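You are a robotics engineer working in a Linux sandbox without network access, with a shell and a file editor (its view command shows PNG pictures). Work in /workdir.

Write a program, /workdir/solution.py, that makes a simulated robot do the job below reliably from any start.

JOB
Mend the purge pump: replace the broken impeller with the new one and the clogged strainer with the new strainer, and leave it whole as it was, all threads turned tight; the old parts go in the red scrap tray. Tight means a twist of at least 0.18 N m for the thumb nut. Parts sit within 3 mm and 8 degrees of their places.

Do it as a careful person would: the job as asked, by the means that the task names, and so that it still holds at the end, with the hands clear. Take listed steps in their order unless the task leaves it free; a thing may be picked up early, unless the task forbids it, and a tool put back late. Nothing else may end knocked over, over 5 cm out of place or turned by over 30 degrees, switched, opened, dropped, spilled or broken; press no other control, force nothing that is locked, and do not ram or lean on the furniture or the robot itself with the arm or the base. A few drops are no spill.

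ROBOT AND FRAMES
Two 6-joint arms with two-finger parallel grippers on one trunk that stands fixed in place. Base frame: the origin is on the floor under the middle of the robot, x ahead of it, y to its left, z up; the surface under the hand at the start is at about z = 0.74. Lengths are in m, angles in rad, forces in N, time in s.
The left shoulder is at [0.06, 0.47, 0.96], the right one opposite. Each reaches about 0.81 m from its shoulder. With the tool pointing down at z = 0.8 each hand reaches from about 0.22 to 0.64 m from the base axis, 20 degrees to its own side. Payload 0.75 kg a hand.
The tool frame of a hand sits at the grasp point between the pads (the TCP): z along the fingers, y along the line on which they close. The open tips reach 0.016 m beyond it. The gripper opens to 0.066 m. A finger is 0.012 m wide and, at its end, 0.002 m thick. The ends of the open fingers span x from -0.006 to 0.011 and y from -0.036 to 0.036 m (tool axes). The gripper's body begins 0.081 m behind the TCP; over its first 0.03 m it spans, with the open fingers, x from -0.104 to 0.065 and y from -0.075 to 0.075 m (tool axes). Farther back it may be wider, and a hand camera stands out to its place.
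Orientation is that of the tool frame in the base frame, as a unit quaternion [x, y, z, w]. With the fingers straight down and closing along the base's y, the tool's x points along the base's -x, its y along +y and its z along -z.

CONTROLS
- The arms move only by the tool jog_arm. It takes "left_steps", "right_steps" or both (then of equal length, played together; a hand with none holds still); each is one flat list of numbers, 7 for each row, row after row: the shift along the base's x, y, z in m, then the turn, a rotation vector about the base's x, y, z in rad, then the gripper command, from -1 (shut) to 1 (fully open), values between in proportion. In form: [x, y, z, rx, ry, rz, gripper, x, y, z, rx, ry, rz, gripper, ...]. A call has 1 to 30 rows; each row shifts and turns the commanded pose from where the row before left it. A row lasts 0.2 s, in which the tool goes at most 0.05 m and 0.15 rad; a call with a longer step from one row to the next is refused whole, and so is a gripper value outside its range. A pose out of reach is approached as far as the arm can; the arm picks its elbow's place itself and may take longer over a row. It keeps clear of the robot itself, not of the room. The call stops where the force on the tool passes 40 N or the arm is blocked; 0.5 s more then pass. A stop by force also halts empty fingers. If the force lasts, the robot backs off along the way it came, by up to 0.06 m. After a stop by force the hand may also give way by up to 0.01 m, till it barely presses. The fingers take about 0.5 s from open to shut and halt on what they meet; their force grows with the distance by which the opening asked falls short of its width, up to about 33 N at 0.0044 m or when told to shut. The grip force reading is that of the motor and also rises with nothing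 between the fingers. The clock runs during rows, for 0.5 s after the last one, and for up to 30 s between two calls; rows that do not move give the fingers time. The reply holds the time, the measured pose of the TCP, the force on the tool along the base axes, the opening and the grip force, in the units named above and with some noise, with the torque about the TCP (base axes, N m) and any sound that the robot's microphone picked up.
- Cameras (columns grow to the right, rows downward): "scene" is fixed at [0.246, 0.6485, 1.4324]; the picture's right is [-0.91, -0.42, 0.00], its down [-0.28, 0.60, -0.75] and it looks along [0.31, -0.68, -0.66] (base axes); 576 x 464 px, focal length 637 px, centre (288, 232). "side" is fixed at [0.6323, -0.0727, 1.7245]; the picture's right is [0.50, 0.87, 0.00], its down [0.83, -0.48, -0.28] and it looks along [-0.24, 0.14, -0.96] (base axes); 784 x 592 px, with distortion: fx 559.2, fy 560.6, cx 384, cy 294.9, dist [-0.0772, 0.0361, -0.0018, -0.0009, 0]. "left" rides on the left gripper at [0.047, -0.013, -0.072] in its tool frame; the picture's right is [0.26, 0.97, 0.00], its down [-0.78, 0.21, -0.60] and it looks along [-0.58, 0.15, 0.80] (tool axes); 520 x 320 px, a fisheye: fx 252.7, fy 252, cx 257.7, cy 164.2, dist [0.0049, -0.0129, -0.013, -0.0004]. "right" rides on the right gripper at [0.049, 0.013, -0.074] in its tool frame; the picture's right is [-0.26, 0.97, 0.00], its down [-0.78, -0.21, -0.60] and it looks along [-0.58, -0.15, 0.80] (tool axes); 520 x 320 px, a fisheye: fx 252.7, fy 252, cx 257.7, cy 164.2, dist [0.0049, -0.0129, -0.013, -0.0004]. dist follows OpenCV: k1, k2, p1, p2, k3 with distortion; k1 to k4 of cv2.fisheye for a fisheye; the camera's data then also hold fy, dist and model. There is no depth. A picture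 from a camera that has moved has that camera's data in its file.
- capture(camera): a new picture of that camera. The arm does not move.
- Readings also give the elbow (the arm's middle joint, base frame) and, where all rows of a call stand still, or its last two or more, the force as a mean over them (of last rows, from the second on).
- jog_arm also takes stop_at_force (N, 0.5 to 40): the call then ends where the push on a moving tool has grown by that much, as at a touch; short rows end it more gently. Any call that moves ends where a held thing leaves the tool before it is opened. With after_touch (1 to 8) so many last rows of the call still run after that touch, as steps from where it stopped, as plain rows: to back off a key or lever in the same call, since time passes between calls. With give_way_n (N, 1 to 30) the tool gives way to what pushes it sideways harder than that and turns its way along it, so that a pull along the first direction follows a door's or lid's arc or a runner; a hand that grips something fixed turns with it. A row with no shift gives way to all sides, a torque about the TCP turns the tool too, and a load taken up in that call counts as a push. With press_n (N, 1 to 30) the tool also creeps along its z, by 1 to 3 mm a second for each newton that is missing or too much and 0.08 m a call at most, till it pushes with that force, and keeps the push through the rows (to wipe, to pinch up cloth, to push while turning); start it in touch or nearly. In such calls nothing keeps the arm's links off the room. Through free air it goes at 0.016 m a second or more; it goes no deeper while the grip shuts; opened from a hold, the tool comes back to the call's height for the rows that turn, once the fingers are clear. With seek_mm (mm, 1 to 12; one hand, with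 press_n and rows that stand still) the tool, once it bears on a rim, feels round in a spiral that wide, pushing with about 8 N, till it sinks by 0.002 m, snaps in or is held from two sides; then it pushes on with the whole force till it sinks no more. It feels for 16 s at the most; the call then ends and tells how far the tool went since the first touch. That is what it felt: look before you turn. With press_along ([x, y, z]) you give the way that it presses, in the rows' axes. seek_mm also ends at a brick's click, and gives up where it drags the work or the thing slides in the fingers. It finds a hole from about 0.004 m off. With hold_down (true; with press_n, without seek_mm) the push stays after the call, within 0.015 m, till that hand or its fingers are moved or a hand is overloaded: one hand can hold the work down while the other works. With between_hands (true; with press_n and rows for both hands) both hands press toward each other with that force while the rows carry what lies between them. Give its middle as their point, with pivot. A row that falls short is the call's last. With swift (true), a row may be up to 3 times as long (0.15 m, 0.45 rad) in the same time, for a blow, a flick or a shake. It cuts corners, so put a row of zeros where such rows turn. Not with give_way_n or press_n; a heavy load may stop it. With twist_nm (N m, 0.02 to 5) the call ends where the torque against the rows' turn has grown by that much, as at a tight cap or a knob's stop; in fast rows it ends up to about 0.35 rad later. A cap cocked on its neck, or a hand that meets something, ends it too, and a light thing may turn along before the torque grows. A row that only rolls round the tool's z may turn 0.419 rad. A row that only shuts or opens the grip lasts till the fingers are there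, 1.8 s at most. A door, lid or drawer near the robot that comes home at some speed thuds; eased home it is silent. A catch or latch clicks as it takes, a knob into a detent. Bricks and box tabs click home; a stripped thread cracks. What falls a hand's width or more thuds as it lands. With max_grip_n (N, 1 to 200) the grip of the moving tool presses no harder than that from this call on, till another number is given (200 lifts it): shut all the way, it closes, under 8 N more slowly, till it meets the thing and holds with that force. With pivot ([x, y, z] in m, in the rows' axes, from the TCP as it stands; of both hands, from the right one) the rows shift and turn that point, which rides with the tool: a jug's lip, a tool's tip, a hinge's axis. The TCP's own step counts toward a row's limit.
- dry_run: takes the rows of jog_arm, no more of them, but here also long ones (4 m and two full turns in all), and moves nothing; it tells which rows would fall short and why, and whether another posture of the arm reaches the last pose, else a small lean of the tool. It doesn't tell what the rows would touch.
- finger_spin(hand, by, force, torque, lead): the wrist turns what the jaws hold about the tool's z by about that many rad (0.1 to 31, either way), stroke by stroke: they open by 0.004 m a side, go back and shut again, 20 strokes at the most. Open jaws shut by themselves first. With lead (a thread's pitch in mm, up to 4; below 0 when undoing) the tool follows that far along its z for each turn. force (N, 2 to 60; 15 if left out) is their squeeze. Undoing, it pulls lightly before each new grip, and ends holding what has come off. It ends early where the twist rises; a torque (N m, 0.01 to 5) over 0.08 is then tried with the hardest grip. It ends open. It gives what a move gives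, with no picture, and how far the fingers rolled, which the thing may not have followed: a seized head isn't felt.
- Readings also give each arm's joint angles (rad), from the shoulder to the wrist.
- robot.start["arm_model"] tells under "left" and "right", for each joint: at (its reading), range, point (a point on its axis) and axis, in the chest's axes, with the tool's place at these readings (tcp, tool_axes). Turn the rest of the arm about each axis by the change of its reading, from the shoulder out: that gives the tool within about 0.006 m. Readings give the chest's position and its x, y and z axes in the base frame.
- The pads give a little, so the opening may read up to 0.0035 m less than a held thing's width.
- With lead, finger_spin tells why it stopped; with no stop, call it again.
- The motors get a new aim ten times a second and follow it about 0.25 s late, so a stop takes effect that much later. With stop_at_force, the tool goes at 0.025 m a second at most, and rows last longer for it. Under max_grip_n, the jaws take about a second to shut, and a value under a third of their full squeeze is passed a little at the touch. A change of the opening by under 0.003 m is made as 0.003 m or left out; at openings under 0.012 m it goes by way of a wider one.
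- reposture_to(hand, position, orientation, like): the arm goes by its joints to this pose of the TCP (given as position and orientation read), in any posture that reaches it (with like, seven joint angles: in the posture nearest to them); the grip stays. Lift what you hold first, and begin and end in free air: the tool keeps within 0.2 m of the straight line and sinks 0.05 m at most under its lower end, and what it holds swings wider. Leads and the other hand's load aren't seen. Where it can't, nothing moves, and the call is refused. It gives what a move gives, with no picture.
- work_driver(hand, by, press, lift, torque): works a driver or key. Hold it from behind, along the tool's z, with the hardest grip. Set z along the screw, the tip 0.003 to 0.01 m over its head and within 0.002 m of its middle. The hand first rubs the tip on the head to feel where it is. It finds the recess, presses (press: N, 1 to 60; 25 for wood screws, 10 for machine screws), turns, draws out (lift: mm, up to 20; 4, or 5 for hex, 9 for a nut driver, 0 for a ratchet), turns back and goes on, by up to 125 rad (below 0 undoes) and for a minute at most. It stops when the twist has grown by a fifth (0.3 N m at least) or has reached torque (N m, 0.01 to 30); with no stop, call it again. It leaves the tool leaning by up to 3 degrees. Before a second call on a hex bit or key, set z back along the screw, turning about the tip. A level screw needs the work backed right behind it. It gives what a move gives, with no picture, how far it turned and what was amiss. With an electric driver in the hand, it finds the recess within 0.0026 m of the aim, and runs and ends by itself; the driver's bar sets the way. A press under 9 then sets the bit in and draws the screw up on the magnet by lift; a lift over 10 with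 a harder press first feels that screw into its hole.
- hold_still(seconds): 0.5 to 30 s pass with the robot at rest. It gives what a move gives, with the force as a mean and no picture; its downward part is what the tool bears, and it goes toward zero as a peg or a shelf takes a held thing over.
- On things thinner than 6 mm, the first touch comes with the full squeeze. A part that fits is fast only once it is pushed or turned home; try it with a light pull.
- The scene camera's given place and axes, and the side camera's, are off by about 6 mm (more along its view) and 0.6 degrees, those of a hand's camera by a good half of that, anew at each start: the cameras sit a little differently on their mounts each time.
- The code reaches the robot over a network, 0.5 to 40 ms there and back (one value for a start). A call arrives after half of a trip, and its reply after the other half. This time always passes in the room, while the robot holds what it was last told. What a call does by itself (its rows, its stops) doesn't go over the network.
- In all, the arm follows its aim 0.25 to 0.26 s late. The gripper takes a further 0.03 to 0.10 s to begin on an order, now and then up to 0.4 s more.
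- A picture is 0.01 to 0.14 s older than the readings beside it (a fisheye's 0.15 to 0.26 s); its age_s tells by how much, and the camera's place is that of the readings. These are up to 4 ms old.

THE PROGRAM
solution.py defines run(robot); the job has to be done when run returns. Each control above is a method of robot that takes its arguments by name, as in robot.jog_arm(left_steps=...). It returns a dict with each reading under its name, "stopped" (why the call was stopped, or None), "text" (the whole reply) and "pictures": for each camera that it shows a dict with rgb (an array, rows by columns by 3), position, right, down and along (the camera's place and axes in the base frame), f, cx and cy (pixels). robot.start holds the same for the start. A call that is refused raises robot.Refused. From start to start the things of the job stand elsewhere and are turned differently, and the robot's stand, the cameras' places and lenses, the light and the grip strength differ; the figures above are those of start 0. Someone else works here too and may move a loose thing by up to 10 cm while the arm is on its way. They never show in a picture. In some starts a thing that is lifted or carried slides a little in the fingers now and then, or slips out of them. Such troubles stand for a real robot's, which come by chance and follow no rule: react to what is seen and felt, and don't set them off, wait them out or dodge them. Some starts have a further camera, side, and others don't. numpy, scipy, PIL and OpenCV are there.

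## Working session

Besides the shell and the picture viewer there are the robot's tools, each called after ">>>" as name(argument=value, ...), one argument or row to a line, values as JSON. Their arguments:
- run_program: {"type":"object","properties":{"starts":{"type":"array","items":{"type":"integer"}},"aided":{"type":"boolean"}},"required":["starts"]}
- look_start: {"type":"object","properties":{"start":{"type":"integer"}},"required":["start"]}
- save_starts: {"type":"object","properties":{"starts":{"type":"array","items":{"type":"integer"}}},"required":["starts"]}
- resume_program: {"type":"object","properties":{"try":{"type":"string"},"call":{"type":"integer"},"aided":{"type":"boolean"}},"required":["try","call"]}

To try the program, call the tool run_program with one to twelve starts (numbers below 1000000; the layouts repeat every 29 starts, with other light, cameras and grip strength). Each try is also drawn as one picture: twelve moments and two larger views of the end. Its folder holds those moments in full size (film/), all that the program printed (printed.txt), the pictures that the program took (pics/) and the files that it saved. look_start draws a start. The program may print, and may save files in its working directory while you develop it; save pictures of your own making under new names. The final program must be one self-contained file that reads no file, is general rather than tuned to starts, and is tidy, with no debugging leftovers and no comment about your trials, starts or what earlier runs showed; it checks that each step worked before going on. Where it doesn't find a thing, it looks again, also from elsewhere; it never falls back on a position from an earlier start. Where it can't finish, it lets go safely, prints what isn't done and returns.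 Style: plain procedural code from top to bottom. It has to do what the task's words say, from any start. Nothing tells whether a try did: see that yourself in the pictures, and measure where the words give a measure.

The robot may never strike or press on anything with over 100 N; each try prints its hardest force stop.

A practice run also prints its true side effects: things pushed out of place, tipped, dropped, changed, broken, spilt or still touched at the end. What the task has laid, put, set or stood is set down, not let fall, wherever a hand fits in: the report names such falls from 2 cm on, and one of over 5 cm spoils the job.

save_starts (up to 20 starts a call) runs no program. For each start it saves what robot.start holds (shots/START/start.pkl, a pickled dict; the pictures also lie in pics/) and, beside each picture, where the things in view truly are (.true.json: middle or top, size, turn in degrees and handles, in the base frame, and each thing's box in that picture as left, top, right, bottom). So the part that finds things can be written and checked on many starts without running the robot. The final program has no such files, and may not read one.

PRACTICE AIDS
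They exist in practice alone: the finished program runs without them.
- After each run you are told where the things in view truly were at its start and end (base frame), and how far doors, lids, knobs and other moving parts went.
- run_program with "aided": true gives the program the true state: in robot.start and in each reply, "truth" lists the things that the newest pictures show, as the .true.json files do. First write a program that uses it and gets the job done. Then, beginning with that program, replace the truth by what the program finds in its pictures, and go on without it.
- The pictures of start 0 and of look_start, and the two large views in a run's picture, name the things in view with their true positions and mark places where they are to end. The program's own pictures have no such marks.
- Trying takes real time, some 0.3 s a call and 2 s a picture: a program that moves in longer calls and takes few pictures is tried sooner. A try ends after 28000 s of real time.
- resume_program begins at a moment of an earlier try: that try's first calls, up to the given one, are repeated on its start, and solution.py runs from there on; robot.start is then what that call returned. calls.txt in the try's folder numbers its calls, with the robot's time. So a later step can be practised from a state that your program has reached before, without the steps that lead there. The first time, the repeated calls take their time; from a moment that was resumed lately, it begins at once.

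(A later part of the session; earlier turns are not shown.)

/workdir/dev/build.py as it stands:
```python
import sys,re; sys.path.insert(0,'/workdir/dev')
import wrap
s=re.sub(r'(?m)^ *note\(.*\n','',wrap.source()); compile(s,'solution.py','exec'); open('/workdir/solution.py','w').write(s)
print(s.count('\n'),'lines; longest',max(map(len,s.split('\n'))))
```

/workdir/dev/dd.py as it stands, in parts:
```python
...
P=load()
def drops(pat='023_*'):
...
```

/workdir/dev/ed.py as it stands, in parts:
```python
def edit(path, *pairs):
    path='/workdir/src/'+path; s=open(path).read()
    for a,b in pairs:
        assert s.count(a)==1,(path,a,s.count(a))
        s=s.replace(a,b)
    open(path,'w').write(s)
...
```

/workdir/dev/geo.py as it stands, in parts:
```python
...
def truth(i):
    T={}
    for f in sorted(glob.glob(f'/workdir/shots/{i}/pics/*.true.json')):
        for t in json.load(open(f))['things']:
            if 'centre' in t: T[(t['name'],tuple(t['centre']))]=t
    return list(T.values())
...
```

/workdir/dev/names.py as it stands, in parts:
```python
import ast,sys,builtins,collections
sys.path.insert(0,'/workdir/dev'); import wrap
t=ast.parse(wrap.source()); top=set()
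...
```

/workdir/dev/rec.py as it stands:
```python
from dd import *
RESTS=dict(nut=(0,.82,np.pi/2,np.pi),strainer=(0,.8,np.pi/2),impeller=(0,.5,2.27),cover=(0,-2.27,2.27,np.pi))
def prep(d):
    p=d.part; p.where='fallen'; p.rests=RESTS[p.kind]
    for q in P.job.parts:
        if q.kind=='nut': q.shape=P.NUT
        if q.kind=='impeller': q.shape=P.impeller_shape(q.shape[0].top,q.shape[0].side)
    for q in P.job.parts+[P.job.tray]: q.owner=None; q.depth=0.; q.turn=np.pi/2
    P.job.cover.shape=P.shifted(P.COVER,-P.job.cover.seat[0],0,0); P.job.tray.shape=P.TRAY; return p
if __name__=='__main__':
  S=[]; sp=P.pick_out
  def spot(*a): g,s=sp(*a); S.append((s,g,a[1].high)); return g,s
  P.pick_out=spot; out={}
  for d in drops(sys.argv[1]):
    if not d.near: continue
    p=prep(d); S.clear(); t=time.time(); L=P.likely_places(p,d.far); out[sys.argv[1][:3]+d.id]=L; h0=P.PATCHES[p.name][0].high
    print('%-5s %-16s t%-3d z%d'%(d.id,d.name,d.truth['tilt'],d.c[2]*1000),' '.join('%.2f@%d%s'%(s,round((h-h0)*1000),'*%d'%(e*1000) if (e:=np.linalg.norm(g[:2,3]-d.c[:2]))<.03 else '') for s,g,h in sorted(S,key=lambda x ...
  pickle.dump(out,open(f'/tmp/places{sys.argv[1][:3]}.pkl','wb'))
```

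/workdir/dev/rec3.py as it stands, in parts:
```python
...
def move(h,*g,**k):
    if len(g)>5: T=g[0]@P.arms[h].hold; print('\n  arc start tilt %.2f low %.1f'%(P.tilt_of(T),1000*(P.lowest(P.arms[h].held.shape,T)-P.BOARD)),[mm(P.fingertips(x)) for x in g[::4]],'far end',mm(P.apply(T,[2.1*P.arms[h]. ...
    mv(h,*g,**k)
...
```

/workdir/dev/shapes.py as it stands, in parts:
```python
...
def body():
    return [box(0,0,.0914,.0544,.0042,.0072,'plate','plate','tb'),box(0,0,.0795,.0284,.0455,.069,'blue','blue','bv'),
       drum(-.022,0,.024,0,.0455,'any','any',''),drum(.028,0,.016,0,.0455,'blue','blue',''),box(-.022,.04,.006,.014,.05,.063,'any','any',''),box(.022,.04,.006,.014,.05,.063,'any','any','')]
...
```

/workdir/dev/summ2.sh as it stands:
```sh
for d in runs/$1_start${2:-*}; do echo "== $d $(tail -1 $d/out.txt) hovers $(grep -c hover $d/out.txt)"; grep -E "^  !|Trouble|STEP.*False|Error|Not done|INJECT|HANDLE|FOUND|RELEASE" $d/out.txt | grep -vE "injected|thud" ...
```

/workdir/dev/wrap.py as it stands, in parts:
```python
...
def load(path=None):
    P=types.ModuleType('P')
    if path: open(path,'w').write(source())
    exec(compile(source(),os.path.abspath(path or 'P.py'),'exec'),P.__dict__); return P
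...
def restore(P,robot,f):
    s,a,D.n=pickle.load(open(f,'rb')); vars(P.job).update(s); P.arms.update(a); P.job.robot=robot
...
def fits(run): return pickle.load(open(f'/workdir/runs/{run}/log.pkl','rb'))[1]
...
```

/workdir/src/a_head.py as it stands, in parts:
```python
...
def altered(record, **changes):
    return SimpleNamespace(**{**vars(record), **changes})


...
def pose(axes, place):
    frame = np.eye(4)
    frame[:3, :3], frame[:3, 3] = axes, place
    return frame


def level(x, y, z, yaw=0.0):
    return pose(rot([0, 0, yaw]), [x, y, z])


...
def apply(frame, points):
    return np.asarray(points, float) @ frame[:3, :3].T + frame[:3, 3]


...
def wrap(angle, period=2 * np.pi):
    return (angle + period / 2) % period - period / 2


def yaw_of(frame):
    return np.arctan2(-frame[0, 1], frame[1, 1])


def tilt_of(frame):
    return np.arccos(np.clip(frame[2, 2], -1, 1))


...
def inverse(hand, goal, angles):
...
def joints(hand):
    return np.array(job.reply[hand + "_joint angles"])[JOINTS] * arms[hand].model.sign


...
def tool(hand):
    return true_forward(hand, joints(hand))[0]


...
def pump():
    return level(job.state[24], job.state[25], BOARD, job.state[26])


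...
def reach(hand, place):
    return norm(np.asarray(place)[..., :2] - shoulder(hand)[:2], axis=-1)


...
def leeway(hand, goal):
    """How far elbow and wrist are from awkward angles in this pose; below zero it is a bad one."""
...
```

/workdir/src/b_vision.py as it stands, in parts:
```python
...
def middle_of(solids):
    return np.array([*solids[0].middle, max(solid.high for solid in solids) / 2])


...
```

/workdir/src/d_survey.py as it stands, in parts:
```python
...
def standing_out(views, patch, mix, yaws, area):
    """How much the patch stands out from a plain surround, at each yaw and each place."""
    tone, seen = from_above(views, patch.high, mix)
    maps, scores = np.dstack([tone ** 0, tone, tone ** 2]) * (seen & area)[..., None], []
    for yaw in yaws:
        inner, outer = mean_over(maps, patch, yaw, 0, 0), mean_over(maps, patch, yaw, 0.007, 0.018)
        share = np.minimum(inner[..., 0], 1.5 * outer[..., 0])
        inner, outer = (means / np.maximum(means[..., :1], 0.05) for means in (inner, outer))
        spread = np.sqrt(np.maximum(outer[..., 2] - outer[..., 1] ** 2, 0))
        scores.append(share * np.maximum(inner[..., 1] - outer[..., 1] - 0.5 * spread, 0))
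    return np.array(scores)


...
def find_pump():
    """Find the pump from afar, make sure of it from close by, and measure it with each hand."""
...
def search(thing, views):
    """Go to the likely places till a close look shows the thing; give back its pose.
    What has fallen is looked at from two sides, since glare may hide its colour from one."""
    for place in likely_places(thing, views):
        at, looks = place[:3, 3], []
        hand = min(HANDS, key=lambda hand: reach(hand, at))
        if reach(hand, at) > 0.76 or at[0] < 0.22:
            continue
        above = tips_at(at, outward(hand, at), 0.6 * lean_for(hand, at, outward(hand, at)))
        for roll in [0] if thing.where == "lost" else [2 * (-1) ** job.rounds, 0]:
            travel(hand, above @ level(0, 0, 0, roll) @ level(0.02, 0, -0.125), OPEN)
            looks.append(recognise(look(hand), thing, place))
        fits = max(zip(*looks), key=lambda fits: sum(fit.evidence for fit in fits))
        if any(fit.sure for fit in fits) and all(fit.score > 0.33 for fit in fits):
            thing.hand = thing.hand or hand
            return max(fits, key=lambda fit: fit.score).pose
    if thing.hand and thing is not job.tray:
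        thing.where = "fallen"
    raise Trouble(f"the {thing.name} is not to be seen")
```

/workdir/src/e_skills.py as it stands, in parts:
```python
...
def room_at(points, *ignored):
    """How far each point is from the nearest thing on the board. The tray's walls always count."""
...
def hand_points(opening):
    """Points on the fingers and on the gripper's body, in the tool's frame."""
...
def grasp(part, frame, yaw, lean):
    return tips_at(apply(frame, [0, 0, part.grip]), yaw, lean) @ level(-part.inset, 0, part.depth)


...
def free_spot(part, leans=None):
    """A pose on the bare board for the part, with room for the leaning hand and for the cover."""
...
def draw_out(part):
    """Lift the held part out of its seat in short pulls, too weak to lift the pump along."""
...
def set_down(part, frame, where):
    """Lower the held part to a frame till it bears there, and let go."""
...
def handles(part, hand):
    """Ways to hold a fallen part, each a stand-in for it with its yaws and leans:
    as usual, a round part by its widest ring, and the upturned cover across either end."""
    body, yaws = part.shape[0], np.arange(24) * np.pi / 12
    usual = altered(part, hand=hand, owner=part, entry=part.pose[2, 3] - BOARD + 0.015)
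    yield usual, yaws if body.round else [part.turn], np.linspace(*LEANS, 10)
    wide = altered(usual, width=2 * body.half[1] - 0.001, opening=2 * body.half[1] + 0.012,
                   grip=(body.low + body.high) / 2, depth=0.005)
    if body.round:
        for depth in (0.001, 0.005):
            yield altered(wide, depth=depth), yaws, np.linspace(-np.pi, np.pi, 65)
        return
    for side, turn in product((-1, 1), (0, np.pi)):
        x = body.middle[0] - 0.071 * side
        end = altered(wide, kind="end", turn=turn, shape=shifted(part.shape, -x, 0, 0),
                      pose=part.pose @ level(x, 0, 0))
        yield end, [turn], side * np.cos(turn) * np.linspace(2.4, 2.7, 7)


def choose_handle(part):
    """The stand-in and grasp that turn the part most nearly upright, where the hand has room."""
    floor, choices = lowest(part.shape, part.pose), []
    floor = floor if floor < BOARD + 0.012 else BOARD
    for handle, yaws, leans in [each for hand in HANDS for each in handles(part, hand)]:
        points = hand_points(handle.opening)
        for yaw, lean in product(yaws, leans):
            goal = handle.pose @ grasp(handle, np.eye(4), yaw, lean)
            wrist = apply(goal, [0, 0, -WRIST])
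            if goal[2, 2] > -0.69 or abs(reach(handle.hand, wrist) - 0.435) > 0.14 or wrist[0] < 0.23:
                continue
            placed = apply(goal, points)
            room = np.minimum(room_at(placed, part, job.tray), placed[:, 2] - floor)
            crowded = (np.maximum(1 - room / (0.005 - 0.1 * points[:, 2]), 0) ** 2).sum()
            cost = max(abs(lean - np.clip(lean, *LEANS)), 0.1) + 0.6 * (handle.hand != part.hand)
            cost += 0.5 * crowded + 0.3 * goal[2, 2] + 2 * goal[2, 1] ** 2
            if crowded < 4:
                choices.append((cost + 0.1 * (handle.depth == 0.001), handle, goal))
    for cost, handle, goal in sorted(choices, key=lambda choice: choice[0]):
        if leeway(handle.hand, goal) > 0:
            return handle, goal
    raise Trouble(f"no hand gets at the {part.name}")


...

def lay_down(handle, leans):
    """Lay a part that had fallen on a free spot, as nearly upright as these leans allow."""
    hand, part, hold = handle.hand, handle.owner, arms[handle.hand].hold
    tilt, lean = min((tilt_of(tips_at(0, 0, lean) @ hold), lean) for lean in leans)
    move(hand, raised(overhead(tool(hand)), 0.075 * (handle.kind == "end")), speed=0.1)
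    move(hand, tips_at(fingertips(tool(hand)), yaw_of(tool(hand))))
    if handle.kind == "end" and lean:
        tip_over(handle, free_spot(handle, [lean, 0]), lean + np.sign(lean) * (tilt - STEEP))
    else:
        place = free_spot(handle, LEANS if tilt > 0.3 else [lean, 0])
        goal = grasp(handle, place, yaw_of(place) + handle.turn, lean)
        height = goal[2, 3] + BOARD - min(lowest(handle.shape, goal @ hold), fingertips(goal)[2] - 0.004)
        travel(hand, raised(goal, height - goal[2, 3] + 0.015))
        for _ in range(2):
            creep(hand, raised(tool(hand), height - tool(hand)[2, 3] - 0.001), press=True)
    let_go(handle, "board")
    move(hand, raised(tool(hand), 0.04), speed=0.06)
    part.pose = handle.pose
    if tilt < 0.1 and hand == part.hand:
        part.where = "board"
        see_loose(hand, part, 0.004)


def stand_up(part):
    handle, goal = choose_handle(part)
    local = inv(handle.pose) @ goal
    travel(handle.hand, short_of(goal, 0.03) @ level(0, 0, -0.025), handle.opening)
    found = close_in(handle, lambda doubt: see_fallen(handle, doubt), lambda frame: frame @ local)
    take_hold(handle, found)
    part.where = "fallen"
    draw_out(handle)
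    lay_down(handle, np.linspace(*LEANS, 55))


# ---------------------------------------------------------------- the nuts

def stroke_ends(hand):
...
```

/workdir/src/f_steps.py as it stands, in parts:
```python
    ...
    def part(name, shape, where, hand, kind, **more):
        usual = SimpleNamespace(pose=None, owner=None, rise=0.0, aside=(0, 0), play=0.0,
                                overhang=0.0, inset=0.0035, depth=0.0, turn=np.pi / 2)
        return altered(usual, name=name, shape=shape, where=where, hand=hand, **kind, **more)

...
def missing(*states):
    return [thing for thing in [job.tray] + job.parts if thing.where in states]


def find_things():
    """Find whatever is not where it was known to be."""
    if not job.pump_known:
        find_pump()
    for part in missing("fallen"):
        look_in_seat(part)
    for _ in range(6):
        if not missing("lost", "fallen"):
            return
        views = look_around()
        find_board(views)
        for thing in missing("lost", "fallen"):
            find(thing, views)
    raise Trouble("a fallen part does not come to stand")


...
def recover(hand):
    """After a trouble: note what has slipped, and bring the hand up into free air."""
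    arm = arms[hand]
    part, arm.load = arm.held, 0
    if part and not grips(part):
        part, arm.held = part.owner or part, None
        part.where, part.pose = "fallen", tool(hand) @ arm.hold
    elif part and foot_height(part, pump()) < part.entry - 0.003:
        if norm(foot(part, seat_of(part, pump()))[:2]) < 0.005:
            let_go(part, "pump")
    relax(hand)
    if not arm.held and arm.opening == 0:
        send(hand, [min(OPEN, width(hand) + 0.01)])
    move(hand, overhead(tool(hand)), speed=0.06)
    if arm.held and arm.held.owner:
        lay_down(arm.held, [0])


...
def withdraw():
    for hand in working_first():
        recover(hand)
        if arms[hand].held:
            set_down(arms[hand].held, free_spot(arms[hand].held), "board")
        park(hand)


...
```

```bash
cd /workdir; bash dev/summ2.sh 027
```

```text
== runs/027_start301 real 3166 cpu 158 hovers 0
INJECT left nut 474.4 186.8 876.3
FOUND 159 left nut t179 483.6 256.2 758.2 | true 486 254 758 y-139 t180
HANDLE 159 left w25 depth 0.001 tool tilt 0.67 y.z 0.00
RELEASE 183 tilt 1.72 low -1.9 at 319.8 152.3
FOUND 205 left nut t89 321.2 161.2 761.3 | true 322 161 762 y116 t90
HANDLE 205 left w25 depth 0.005 tool tilt 0.69 y.z -0.00
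RELEASE 221 tilt 0.14 low -1.0 at 469.5 229.0
FOUND 243 left nut t0 471.1 227.4 758.4 | true 472 226 758 y-61 t0
HANDLE 243 left w25 depth 0.0 tool tilt 0.01 y.z -0.00
RELEASE 262 tilt 0.01 low -1.0 at 472.9 176.2
INJECT cover 391.4 -31.9 870.6
T: cover: the cover is not to be seen
    if len(done)>5: raise RuntimeError('gave up')
RuntimeError: gave up

== runs/027_start302 real 3019 cpu 161 hovers 0
INJECT left nut 476.2 193.5 873.7
FOUND 184 left nut t179 514.9 151.3 757.9 | true 512 151 758 y-14 t180
HANDLE 184 left w25 depth 0.001 tool tilt 0.58 y.z -0.00
RELEASE 203 tilt 1.84 low 0.5 at 486.6 351.0
FOUND 225 left nut t89 481.5 346.2 761.8 | true 480 346 762 y179 t90
HANDLE 225 left w25 depth 0.005 tool tilt 0.68 y.z 0.00
T: left nut: the left arm stopped in row 13 (left hand): the held thing left the tool
FOUND 265 left nut t179 490.1 270.8 758.5 | true 489 271 758 y167 t180
HANDLE 265 left w25 depth 0.001 tool tilt 0.58 y.z -0.00
RELEASE 282 tilt 1.84 low -2.1 at 485.2 351.3
FOUND 304 left nut t90 486.2 346.1 761.8 | true 485 345 762 y2 t90
HANDLE 304 left w25 depth 0.005 tool tilt 0.69 y.z 0.00
RELEASE 322 tilt 0.13 low -0.1 at 491.0 209.6
FOUND 344 left nut t0 492.4 207.5 757.4 | true 490 208 758 y-63 t0
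HANDLE 344 left w25 depth 0.0 tool tilt 0.00 y.z 0.00
RELEASE 361 tilt 0.01 low -0.3 at 473.8 197.6
INJECT cover 427.1 55.4 870.5
FOUND 503 cover t179 482.8 40.9 760.4 | true 481 40 760 y-107 t180
HANDLE 503 left w53 depth 0.005 tool tilt 0.69 y.z 0.01
RELEASE 526 tilt 2.42 low -93.4 at 344.4 282.1
FOUND 549 cover t0 307.6 218.7 760.2 | true 305 218 760 y-119 t0
HANDLE 549 left w26 depth 0.0 tool tilt 0.00 y.z 0.00
  ! 558 stopped in row 7 (left hand): the held thing left the tool
T: cover: the left arm stopped in row 7 (left hand): the held thing left the tool
FOUND 584 cover t0 307.2 218.4 759.7 | true 306 218 760 y-120 t0
HANDLE 584 left w26 depth 0.0 tool tilt 0.00 y.z -0.00
RELEASE 602 tilt 0.01 low -1.1 at 395.9 273.9

== runs/027_start304 real 2732 cpu 193 hovers 0
INJECT left nut 369.7 301.6 875.2
FOUND 163 left nut t179 423.8 302.0 758.8 | true 421 303 758 y61 t180
HANDLE 163 left w25 depth 0.001 tool tilt 0.67 y.z 0.00
RELEASE 182 tilt 1.69 low 1.3 at 304.4 169.8
FOUND 204 left nut t89 311.5 173.6 761.9 | true 309 172 762 y-64 t90
HANDLE 204 left w25 depth 0.005 tool tilt 0.68 y.z -0.00
RELEASE 221 tilt 0.15 low -0.5 at 547.6 231.8
FOUND 243 left nut t0 547.6 231.9 758.1 | true 544 232 758 y151 t0
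HANDLE 243 left w25 depth 0.0 tool tilt 0.01 y.z -0.00
RELEASE 260 tilt 0.02 low -0.5 at 360.6 297.5
INJECT cover 403.4 59.4 870.7
T: cover: the cover is not to be seen
    if len(done)>5: raise RuntimeError('gave up')
RuntimeError: gave up

== runs/027_start305 real 2462 cpu 134 hovers 0
INJECT left nut 461.6 171.1 873.3
FOUND 197 left nut t179 488.0 106.4 759.1 | true 484 107 758 y-27 t180
HANDLE 197 left w25 depth 0.001 tool tilt 0.60 y.z -0.01
RELEASE 220 tilt 1.81 low 0.0 at 399.0 188.4
FOUND 242 left nut t90 405.4 194.7 761.7 | true 400 196 762 y-66 t90
HANDLE 242 left w25 depth 0.005 tool tilt 0.69 y.z -0.00
RELEASE 259 tilt 0.15 low 0.5 at 422.8 216.3
FOUND 282 left nut t0 422.9 214.5 758.5 | true 418 215 758 y167 t0
HANDLE 282 left w25 depth 0.0 tool tilt 0.00 y.z 0.00
T: left nut: the left nut does not show where it lay
FOUND 308 left nut t0 483.6 170.8 758.6 | true 479 171 758 y176 t0
HANDLE 308 left w25 depth 0.0 tool tilt 0.00 y.z 0.00
RELEASE 327 tilt 0.01 low -0.1 at 443.1 175.6
INJECT cover 454.8 -35.1 877.5
FOUND 459 cover t0 545.8 17.8 759.7 | true 541 17 760 y-79 t0
T: cover: no hand gets at the cover
FOUND 484 cover t0 546.2 16.4 761.2 | true 541 17 760 y-79 t0
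T: cover: no hand gets at the cover
FOUND 509 cover t0 546.2 16.4 761.7 | true 541 17 760 y-79 t0
T: cover: no hand gets at the cover
FOUND 533 cover t0 546.1 17.3 760.7 | true 541 17 760 y-79 t0
T: cover: no hand gets at the cover
    if len(done)>5: raise RuntimeError('gave up')
RuntimeError: gave up

== runs/027_start307 real 2328 cpu 223 hovers 0
INJECT left nut 350.0 213.2 876.8
T: left nut: the left nut is not to be seen
    if len(done)>5: raise RuntimeError('gave up')
RuntimeError: gave up

== runs/027_start308 real 2817 cpu 158 hovers 0
INJECT left nut 427.0 179.1 874.3
FOUND 186 left nut t179 473.3 136.1 759.0 | true 472 140 758 y25 t180
HANDLE 186 left w25 depth 0.001 tool tilt 0.58 y.z 0.00
RELEASE 205 tilt 1.82 low -0.7 at 417.3 225.5
FOUND 227 left nut t90 420.3 219.4 761.8 | true 419 225 762 y-65 t90
HANDLE 227 left w25 depth 0.005 tool tilt 0.69 y.z -0.00
RELEASE 242 tilt 0.23 low -0.9 at 393.2 210.0
FOUND 264 left nut t0 391.6 204.3 758.1 | true 390 209 758 y-68 t0
HANDLE 264 left w25 depth 0.0 tool tilt 0.01 y.z 0.00
RELEASE 281 tilt 0.01 low 0.1 at 409.2 189.7
INJECT cover 416.5 -46.1 866.7
FOUND 418 cover t179 470.2 -40.6 760.3 | true 471 -36 760 y-115 t180
T: cover: no hand gets at the cover
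FOUND 442 cover t179 470.3 -39.5 761.5 | true 471 -36 760 y-115 t180
HANDLE 442 right w53 depth 0.005 tool tilt 0.44 y.z 0.01
  ! 462 stopped in row 7 (right hand): the force on the tool passed its limit at 40 N (the readings are from after 
T: cover: the right arm stopped in row 7 (right hand): the force on the tool passed its limit at 40 N (the readings
RELEASE 469 tilt 2.69 low 3.3 at 400.8 -301.4
T: cover: the cover is not to be seen
    if len(done)>5: raise RuntimeError('gave up')
RuntimeError: gave up

== runs/027_start310 real 2783 cpu 152 hovers 0
INJECT left nut 435.4 288.9 876.9
FOUND 184 left nut t179 481.9 335.4 757.9 | true 481 337 758 y177 t180
HANDLE 184 left w25 depth 0.001 tool tilt 0.58 y.z 0.00
RELEASE 202 tilt 1.82 low -2.1 at 436.1 297.9
FOUND 224 left nut t89 433.6 292.5 761.4 | true 435 293 762 y180 t90
HANDLE 224 left w25 depth 0.005 tool tilt 0.68 y.z -0.00
RELEASE 243 tilt 0.14 low 0.3 at 431.4 287.1
FOUND 265 left nut t0 432.4 285.3 758.6 | true 433 286 758 y-103 t0
HANDLE 265 left w25 depth 0.0 tool tilt 0.00 y.z 0.00
RELEASE 282 tilt 0.00 low -0.8 at 430.1 283.1
INJECT cover 388.1 29.1 872.0
T: cover: the cover is not to be seen
    if len(done)>5: raise RuntimeError('gave up')
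RuntimeError: gave up
```

```bash
cd /workdir; sed -n '/HANDLE 442/,/RELEASE 469/p' runs/027_start308/out.txt | cut -c1-250; python3 - <<'E'
import pickle,numpy as np
L,F=pickle.load(open('/workdir/runs/027_start308/log.pkl','rb'))
for n,name,kw,r in L:
    if 455<=n<=471: print(n,len(kw.get('right_steps',[]))//7,r['right_position'],r['right_joint angles'],r['right_width'],r['right_wrist_force'])
E
grep -E "RECOG" runs/027_start308/out.txt | tail -8;  grep -E "RECOG" runs/027_start304/out.txt | tail -12
```

```text
HANDLE 442 right w53 depth 0.005 tool tilt 0.44 y.z 0.01
   fit 445 see_fallen 0.88 d 0.1 -1.1 -1.4 | -3 -6 -6 at 439.4 -104.4 771.7
   fit 447 see_fallen 0.87 d 0.8 0.7 0.6 | 4 -2 1 at 440.2 -103.8 772.3
   fit 450 see_fallen 0.80 d 2.0 -0.5 -0.7 | 0 -4 27 at 442.2 -104.3 771.7
   fit 461 look 0.70 d 0.8 2.3 -0.3 | 5 2 39 at 433.0 -102.0 793.8
  ! 462 stopped in row 7 (right hand): the force on the tool passed its limit at 40 N (the readings are from after the stop); the commanded pose is now the measured one ['stopped in row 7 (right hand): the force on the tool passed its limit at 40 N (
Trouble trying to cover: the right arm stopped in row 7 (right hand): the force on the tool passed its limit at 40 N (the readings are from after the stop); the commanded pose is now the measured one
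RELEASE 469 tilt 2.69 low 3.3 at 400.8 -301.4
455 3 [0.4447, -0.1047, 0.7811] [0.665, 0.651, 0.0, 1.674, 0.599, 0.461, -1.018] 0.0657 [0.8, -0.9, -0.4]
456 1 [0.4412, -0.1009, 0.7815] [0.675, 0.651, 0.0, 1.674, 0.597, 0.459, -1.018] 0.0537 [0.9, 0.1, 0.0]
457 7 [0.4388, -0.1012, 0.7853] [0.677, 0.641, 0.0, 1.674, 0.576, 0.476, -1.023] 0.0537 [3.3, 2.2, -3.3]
458 7 [0.4365, -0.1015, 0.7905] [0.679, 0.627, 0.0, 1.674, 0.553, 0.497, -1.025] 0.0537 [2.3, 0.8, -1.7]
459 7 [0.4346, -0.1014, 0.7967] [0.682, 0.613, 0.0, 1.674, 0.529, 0.517, -1.023] 0.0537 [3.3, 2.9, -2.9]
460 7 [0.432, -0.1007, 0.8031] [0.688, 0.595, 0.0, 1.674, 0.504, 0.532, -1.014] 0.0537 [4.1, 2.1, -2.5]
462 11 [0.4277, -0.1148, 0.8398] [0.675, 0.534, 0.0, 1.604, 0.347, 0.763, -0.869] 0.0535 [0.5, -1.8, -3.1]
463 1 [0.4278, -0.115, 0.8395] [0.675, 0.534, 0.0, 1.604, 0.347, 0.763, -0.873] 0.0535 [0.8, -0.5, -3.2]
464 7 [0.4285, -0.1179, 0.8926] [0.672, 0.452, 0.0, 1.543, 0.3, 0.911, -0.798] 0.0535 [2.9, -0.5, -3.5]
465 7 [0.4259, -0.1146, 0.9698] [0.679, 0.374, 0.0, 1.4, 0.265, 1.126, -0.707] 0.0534 [-2.9, -2.8, -3.2]
466 5 [0.4239, -0.1036, 0.9726] [0.787, 0.55, 0.0, 1.061, 0.002, 1.484, -0.518] 0.0534 [4.1, 3.8, 1.6]
467 27 [0.4035, -0.3031, 0.852] [0.461, 0.265, 0.0, 1.958, -0.017, 0.88, 1.702] 0.0535 [-0.8, 0.6, 1.0]
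468 6 [0.4027, -0.2977, 0.8366] [0.475, 0.307, 0.0, 1.958, -0.023, 0.848, 1.73] 0.0534 [-1.7, 1.7, 4.4]
469 2 [0.4025, -0.2968, 0.8355] [0.482, 0.309, 0.0, 1.958, -0.031, 0.845, 1.749] 0.0534 [0.3, -1.2, 3.0]
470 1 [0.4014, -0.2948, 0.8356] [0.489, 0.309, 0.0, 1.958, -0.037, 0.846, 1.77] 0.0534 [1.0, 0.5, -2.5]
471 1 [0.4014, -0.2948, 0.8356] [0.489, 0.309, 0.0, 1.958, -0.037, 0.846, 1.77] 0.066 [3.6, 1.8, -0.4]
RECOG 541 cover 0.20 False t128 641.8 -408.9 749.4 | true 417 -342 758 y103 t169
RECOG 544 cover 0.15 False t131 669.3 -405.8 759.4 | true 417 -342 758 y103 t169
RECOG 547 cover 0.41 True t176 418.1 -346.4 764.2 | true 417 -342 758 y103 t169
RECOG 549 cover 0.32 False t178 415.7 -346.6 760.5 | true 417 -342 758 y103 t169
RECOG 551 cover 0.18 False t106 665.7 -415.2 751.8 | true 417 -342 758 y103 t169
RECOG 554 cover 0.15 False t145 655.8 -424.7 760.3 | true 417 -342 758 y103 t169
RECOG 557 cover 0.52 False t166 397.9 -8.0 821.2 | true 417 -342 758 y103 t169
RECOG 559 cover 0.56 False t170 390.6 -14.7 826.7 | true 417 -342 758 y103 t169
RECOG 517 cover 0.17 False t161 625.0 -295.0 748.2 | true 488 33 777 y-95 t41
RECOG 520 cover 0.17 False t116 610.9 -316.9 756.2 | true 488 33 777 y-95 t41
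RECOG 543 cover 0.37 False t133 496.9 25.0 774.3 | true 488 33 777 y-95 t41
RECOG 546 cover 0.61 False t126 515.6 36.3 769.8 | true 488 33 777 y-95 t41
RECOG 549 cover 0.38 False t133 497.9 27.3 773.2 | true 488 33 777 y-95 t41
RECOG 552 cover 0.61 False t126 515.1 35.5 769.6 | true 488 33 777 y-95 t41
RECOG 556 cover 0.21 False t125 590.8 -304.2 757.7 | true 488 33 777 y-95 t41
RECOG 559 cover 0.18 False t114 601.8 -310.3 757.8 | true 488 33 777 y-95 t41
RECOG 563 cover 0.60 False t172 374.2 31.1 820.2 | true 488 33 777 y-95 t41
RECOG 565 cover 0.56 False t172 374.4 40.8 822.1 | true 488 33 777 y-95 t41
RECOG 567 cover 0.23 False t175 495.6 461.9 749.9 | true 488 33 777 y-95 t41
RECOG 570 cover 0.22 False t132 518.6 475.0 760.7 | true 488 33 777 y-95 t41
```

View /workdir/runs/027_start308/film.png

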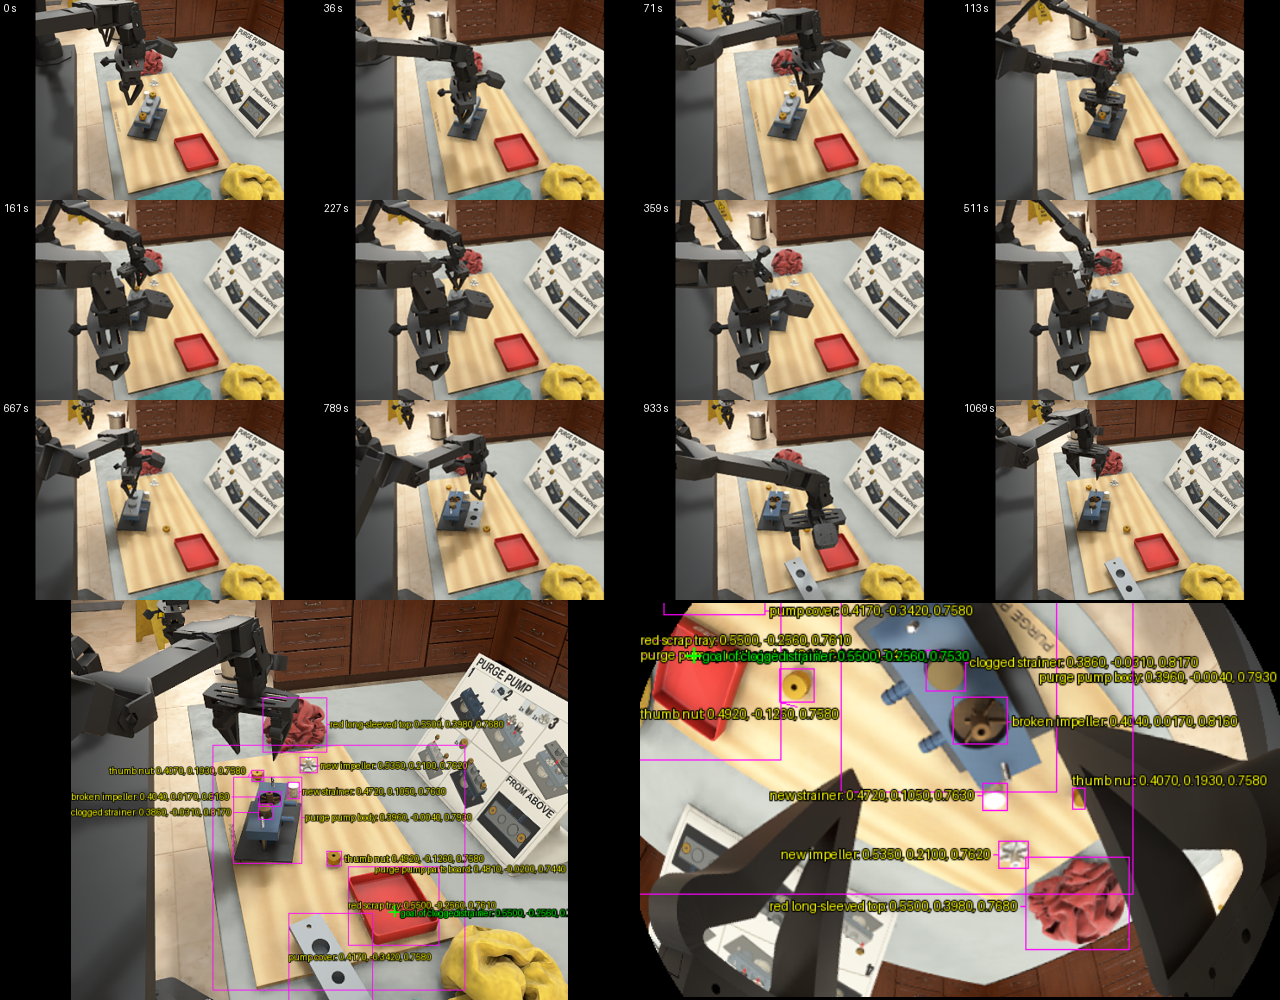

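```bash
cd /workdir/dev; cat > /tmp/e5.py <<'E'
import sys; sys.path.insert(0,'/workdir/dev')
from ed import *
edit('e_skills.py',
('''    yield usual, yaws if body.round else [part.turn], np.linspace(*LEANS, 10)
''','''    for yaw in yaws:
        yield usual if body.round else altered(usual, turn=yaw), [yaw], np.linspace(*LEANS, 10)
'''),
('''    draw_out(handle)
    lay_down(handle, np.linspace(*LEANS, 55))
''','''    draw_out(handle)
    x, y = apply(inv(pump()) @ found, middle_of(handle.shape))[:2]
    if abs(x) < 0.11 and abs(y) < 0.1:      # out from under the pump's hose barbs
        move(handle.hand, level(*pump()[:3, :3] @ [0, 0.02 * np.sign(y), 0.01]) @ tool(handle.hand))
    lay_down(handle)
'''),
('''def lay_down(handle, leans):
    """Lay a part that had fallen on a free spot, as nearly upright as these leans allow."""''',
'''def lay_down(handle, leans=LEANS):
    """Lay a part that had fallen on a free spot, as nearly upright as the hand may lean."""'''),
('for lean in leans)\n    move','for lean in np.linspace(*leans, 55))\n    move'))
edit('f_steps.py',
('''    if arm.held and arm.held.owner:
        lay_down(arm.held, [0])
''',''),
('''    if not job.pump_known:
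        find_pump()
''','''    for arm in arms.values():
        if arm.held and arm.held.owner:
            lay_down(arm.held)
    if not job.pump_known:
        find_pump()
'''),
('''        if arms[hand].held:
            set_down(arms[hand].held, free_spot(arms[hand].held), "board")
''','''        part = arms[hand].held
        if part and part.owner:
            lay_down(part, (0, 0))
        elif part:
            set_down(part, free_spot(part), "board")
'''))
edit('d_survey.py',
('''    if thing.hand and thing is not job.tray:
''','''    for part in job.new:
        if thing.where == "fallen" and part.where == "board":
            part.where = "lost"     # what fell may have knocked it aside and lie in its place
    if thing.hand and thing is not job.tray:
'''))
edit('f_steps.py',('for thing in missing("lost", "fallen"):\n            find','for thing in missing("lost") + missing("fallen"):\n            find'))
E
python3 /tmp/e5.py; python3 names.py; (timeout 550 python3 rec3.py 023 cover > /tmp/r23.txt 2>&1 &) ; timeout 550 python3 rec3.py 024 cover > /tmp/r24.txt 2>&1; sleep 8; cut -c1-170 /tmp/r23.txt /tmp/r24.txt | grep -v "^$"
```

```text
unused {'run'}
locate undefined set() unused set() shadows {'fit'}
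calibrate undefined set() unused {'eye'} shadows {'fit'}
search undefined set() unused set() shadows {'fit'}
[]
```

```bash
cd /workdir/dev; cat /tmp/r23.txt /tmp/r24.txt | wc; python3 - <<'E'
import sys; sys.argv=['x','024','cover']
E
grep -n "sys.argv\[2" rec3.py; timeout 200 python3 rec3.py 023 cover | cut -c1-170
```

```text
     10     136     731
28:    if not d.near or sys.argv[2:] and sys.argv[2] not in d.name: continue
1.3   cover            t0   at 369.0 3.0 z826 in pump [3. 1.] tray 133 left 0.56
   handle left w26 depth 0.0 tool tilt 0.01 y.z 0.00 0s release tilt 0.02 low 7.7 at 478.8 119.4 
   J5 1.08..1.41 J4 0.05 roll 1.50 elbow 0.93 room 0.0 board
5.3   cover            t130 at 253.0 64.0 z763 in pump [  -4. -131.] tray 247 left 0.45
TROUBLE no hand gets at the cover
7.3   cover            t180 at 295.0 -30.0 z760 in pump [  67. -101.] tray 159 left 0.55
TROUBLE no hand gets at the cover
9.3   cover            t0   at 413.0 -12.0 z826 in pump [1. 4.] tray 204 right 0.58
   handle right w34 depth 0.0 tool tilt 0.01 y.z -0.00 0s release tilt 0.02 low 3.5 at 377.8 -263.9 
   J5 0.72..1.54 J4 0.04 roll 0.56 elbow 0.66 room 0.0 board
```

```bash
cd /workdir/dev; ls ../runs/027_start305/*.pkl; cat > /tmp/h.py <<'E'
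import sys; sys.path.insert(0,'/workdir/dev')
from rec import *
np.set_printoptions(precision=2,suppress=True,linewidth=150)
def why(part):
    R=[]
    for handle,yaws,leans in [e for h in P.HANDS for e in P.handles(part,h)]:
        pts=P.hand_points(handle.opening)
        for yaw,lean in P.product(yaws,leans):
            g=handle.pose@P.grasp(handle,np.eye(4),yaw,lean); w=P.apply(g,[0,0,-.2])
            if g[2,2]>-.69: continue
            pl=P.apply(g,pts); room=np.minimum(P.room_at(pl,part,P.job.tray),pl[:,2]-P.BOARD); cr=(np.maximum(1-room/(.005-.1*pts[:,2]),0)**2).sum()
            R.append((cr,handle.hand,handle.kind,'yaw %.2f lean %.2f reach %.3f wx %.2f crowd %.1f minroom %.1f lee %.2f'%(yaw,lean,P.reach(handle.hand,w),w[0],cr,room.min()*1000,P.leeway(handle.hand,g)),P.wrap(P.inverse(handle.hand,g,P.joints(handle.hand))),P.reach(handle.hand,w)))
    for r in sorted([r for r in R if r[-1]<.59],key=lambda r:r[0])[:12]: print(*r[1:-1])
restore(P,None,'/workdir/runs/027_start305/state_4.pkl'); c=P.job.cover; c.where='fallen'
F=[f for f in fits('027_start305') if f['n']==459]; c.pose=max(F,key=lambda f:f['score'])['T']
h,g=P.choose_handle(c); print(h.hand,h.turn,np.pi-P.tilt_of(g))
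for d in drops('023_start7'):
    if d.id=='7.3':
        p=prep(d); p.pose=pickle.load(open('/tmp/poses023.pkl','rb'))[d.id]; P.job.reply=pickle.load(open('/workdir/runs/023_start7/state_1.pkl','rb'))[0]['reply']; print(d.truth['yaw'],np.degrees(P.yaw_of(P.pump()))); why(p)
E
python3 /tmp/h.py
```

```text
../runs/027_start305/log.pkl
../runs/027_start305/state_1.pkl
../runs/027_start305/state_2.pkl
../runs/027_start305/state_3.pkl
../runs/027_start305/state_4.pkl
right 5.759586531581287 0.5993307249273272
-91.0 -92.68234613883533
left end yaw 0.00 lean 2.65 reach 0.402 wx 0.29 crowd 0.0 minroom 11.4 lee -0.05 [0.95 0.56 1.89 0.8  0.4  1.81]
left end yaw 0.00 lean 2.70 reach 0.409 wx 0.29 crowd 0.0 minroom 11.6 lee -0.02 [0.96 0.56 1.85 0.63 0.43 1.98]
left end yaw 3.14 lean -2.70 reach 0.414 wx 0.29 crowd 0.0 minroom 12.0 lee -0.01 [ 0.97  0.57  1.83  0.61  0.44 -1.13]
right end yaw 0.00 lean -2.40 reach 0.326 wx 0.29 crowd 0.0 minroom 11.6 lee -0.09 [0.78 0.5  2.2  1.81 0.51 2.47]
right end yaw 0.00 lean -2.45 reach 0.331 wx 0.29 crowd 0.0 minroom 11.7 lee -0.06 [0.8  0.48 2.18 1.69 0.46 2.34]
right end yaw 0.00 lean -2.50 reach 0.337 wx 0.29 crowd 0.0 minroom 11.7 lee -0.03 [0.82 0.47 2.15 1.55 0.42 2.18]
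right end yaw 0.00 lean -2.55 reach 0.344 wx 0.29 crowd 0.0 minroom 11.7 lee -0.06 [0.83 0.47 2.13 1.38 0.39 2.  ]
right end yaw 0.00 lean -2.60 reach 0.351 wx 0.29 crowd 0.0 minroom 11.8 lee -0.08 [0.85 0.46 2.1  1.18 0.37 1.79]
right end yaw 0.00 lean -2.65 reach 0.358 wx 0.29 crowd 0.0 minroom 11.8 lee -0.08 [0.87 0.46 2.07 0.98 0.37 1.58]
right end yaw 0.00 lean -2.70 reach 0.365 wx 0.29 crowd 0.0 minroom 11.9 lee -0.06 [0.88 0.47 2.04 0.79 0.39 1.38]
right end yaw 3.14 lean 2.45 reach 0.327 wx 0.29 crowd 0.0 minroom 11.0 lee -0.07 [ 0.79  0.49  2.19  1.72  0.47 -0.76]
right end yaw 3.14 lean 2.50 reach 0.333 wx 0.29 crowd 0.0 minroom 11.1 lee -0.03 [ 0.81  0.48  2.17  1.59  0.42 -0.91]
```

```bash
cd /workdir/dev; python3 - <<'E'
from ed import *
edit('e_skills.py',('if leeway(handle.hand, goal) > 0:','if leeway(handle.hand, goal) > -0.05:'))
E
cd ..; python3 dev/build.py; wc solution.py; python3 -c "import solution"; grep -n "note(" solution.py; cp -r src dev/src_v8
```

```text
1801 lines; longest 105
 1801 10031 80188 solution.py
```

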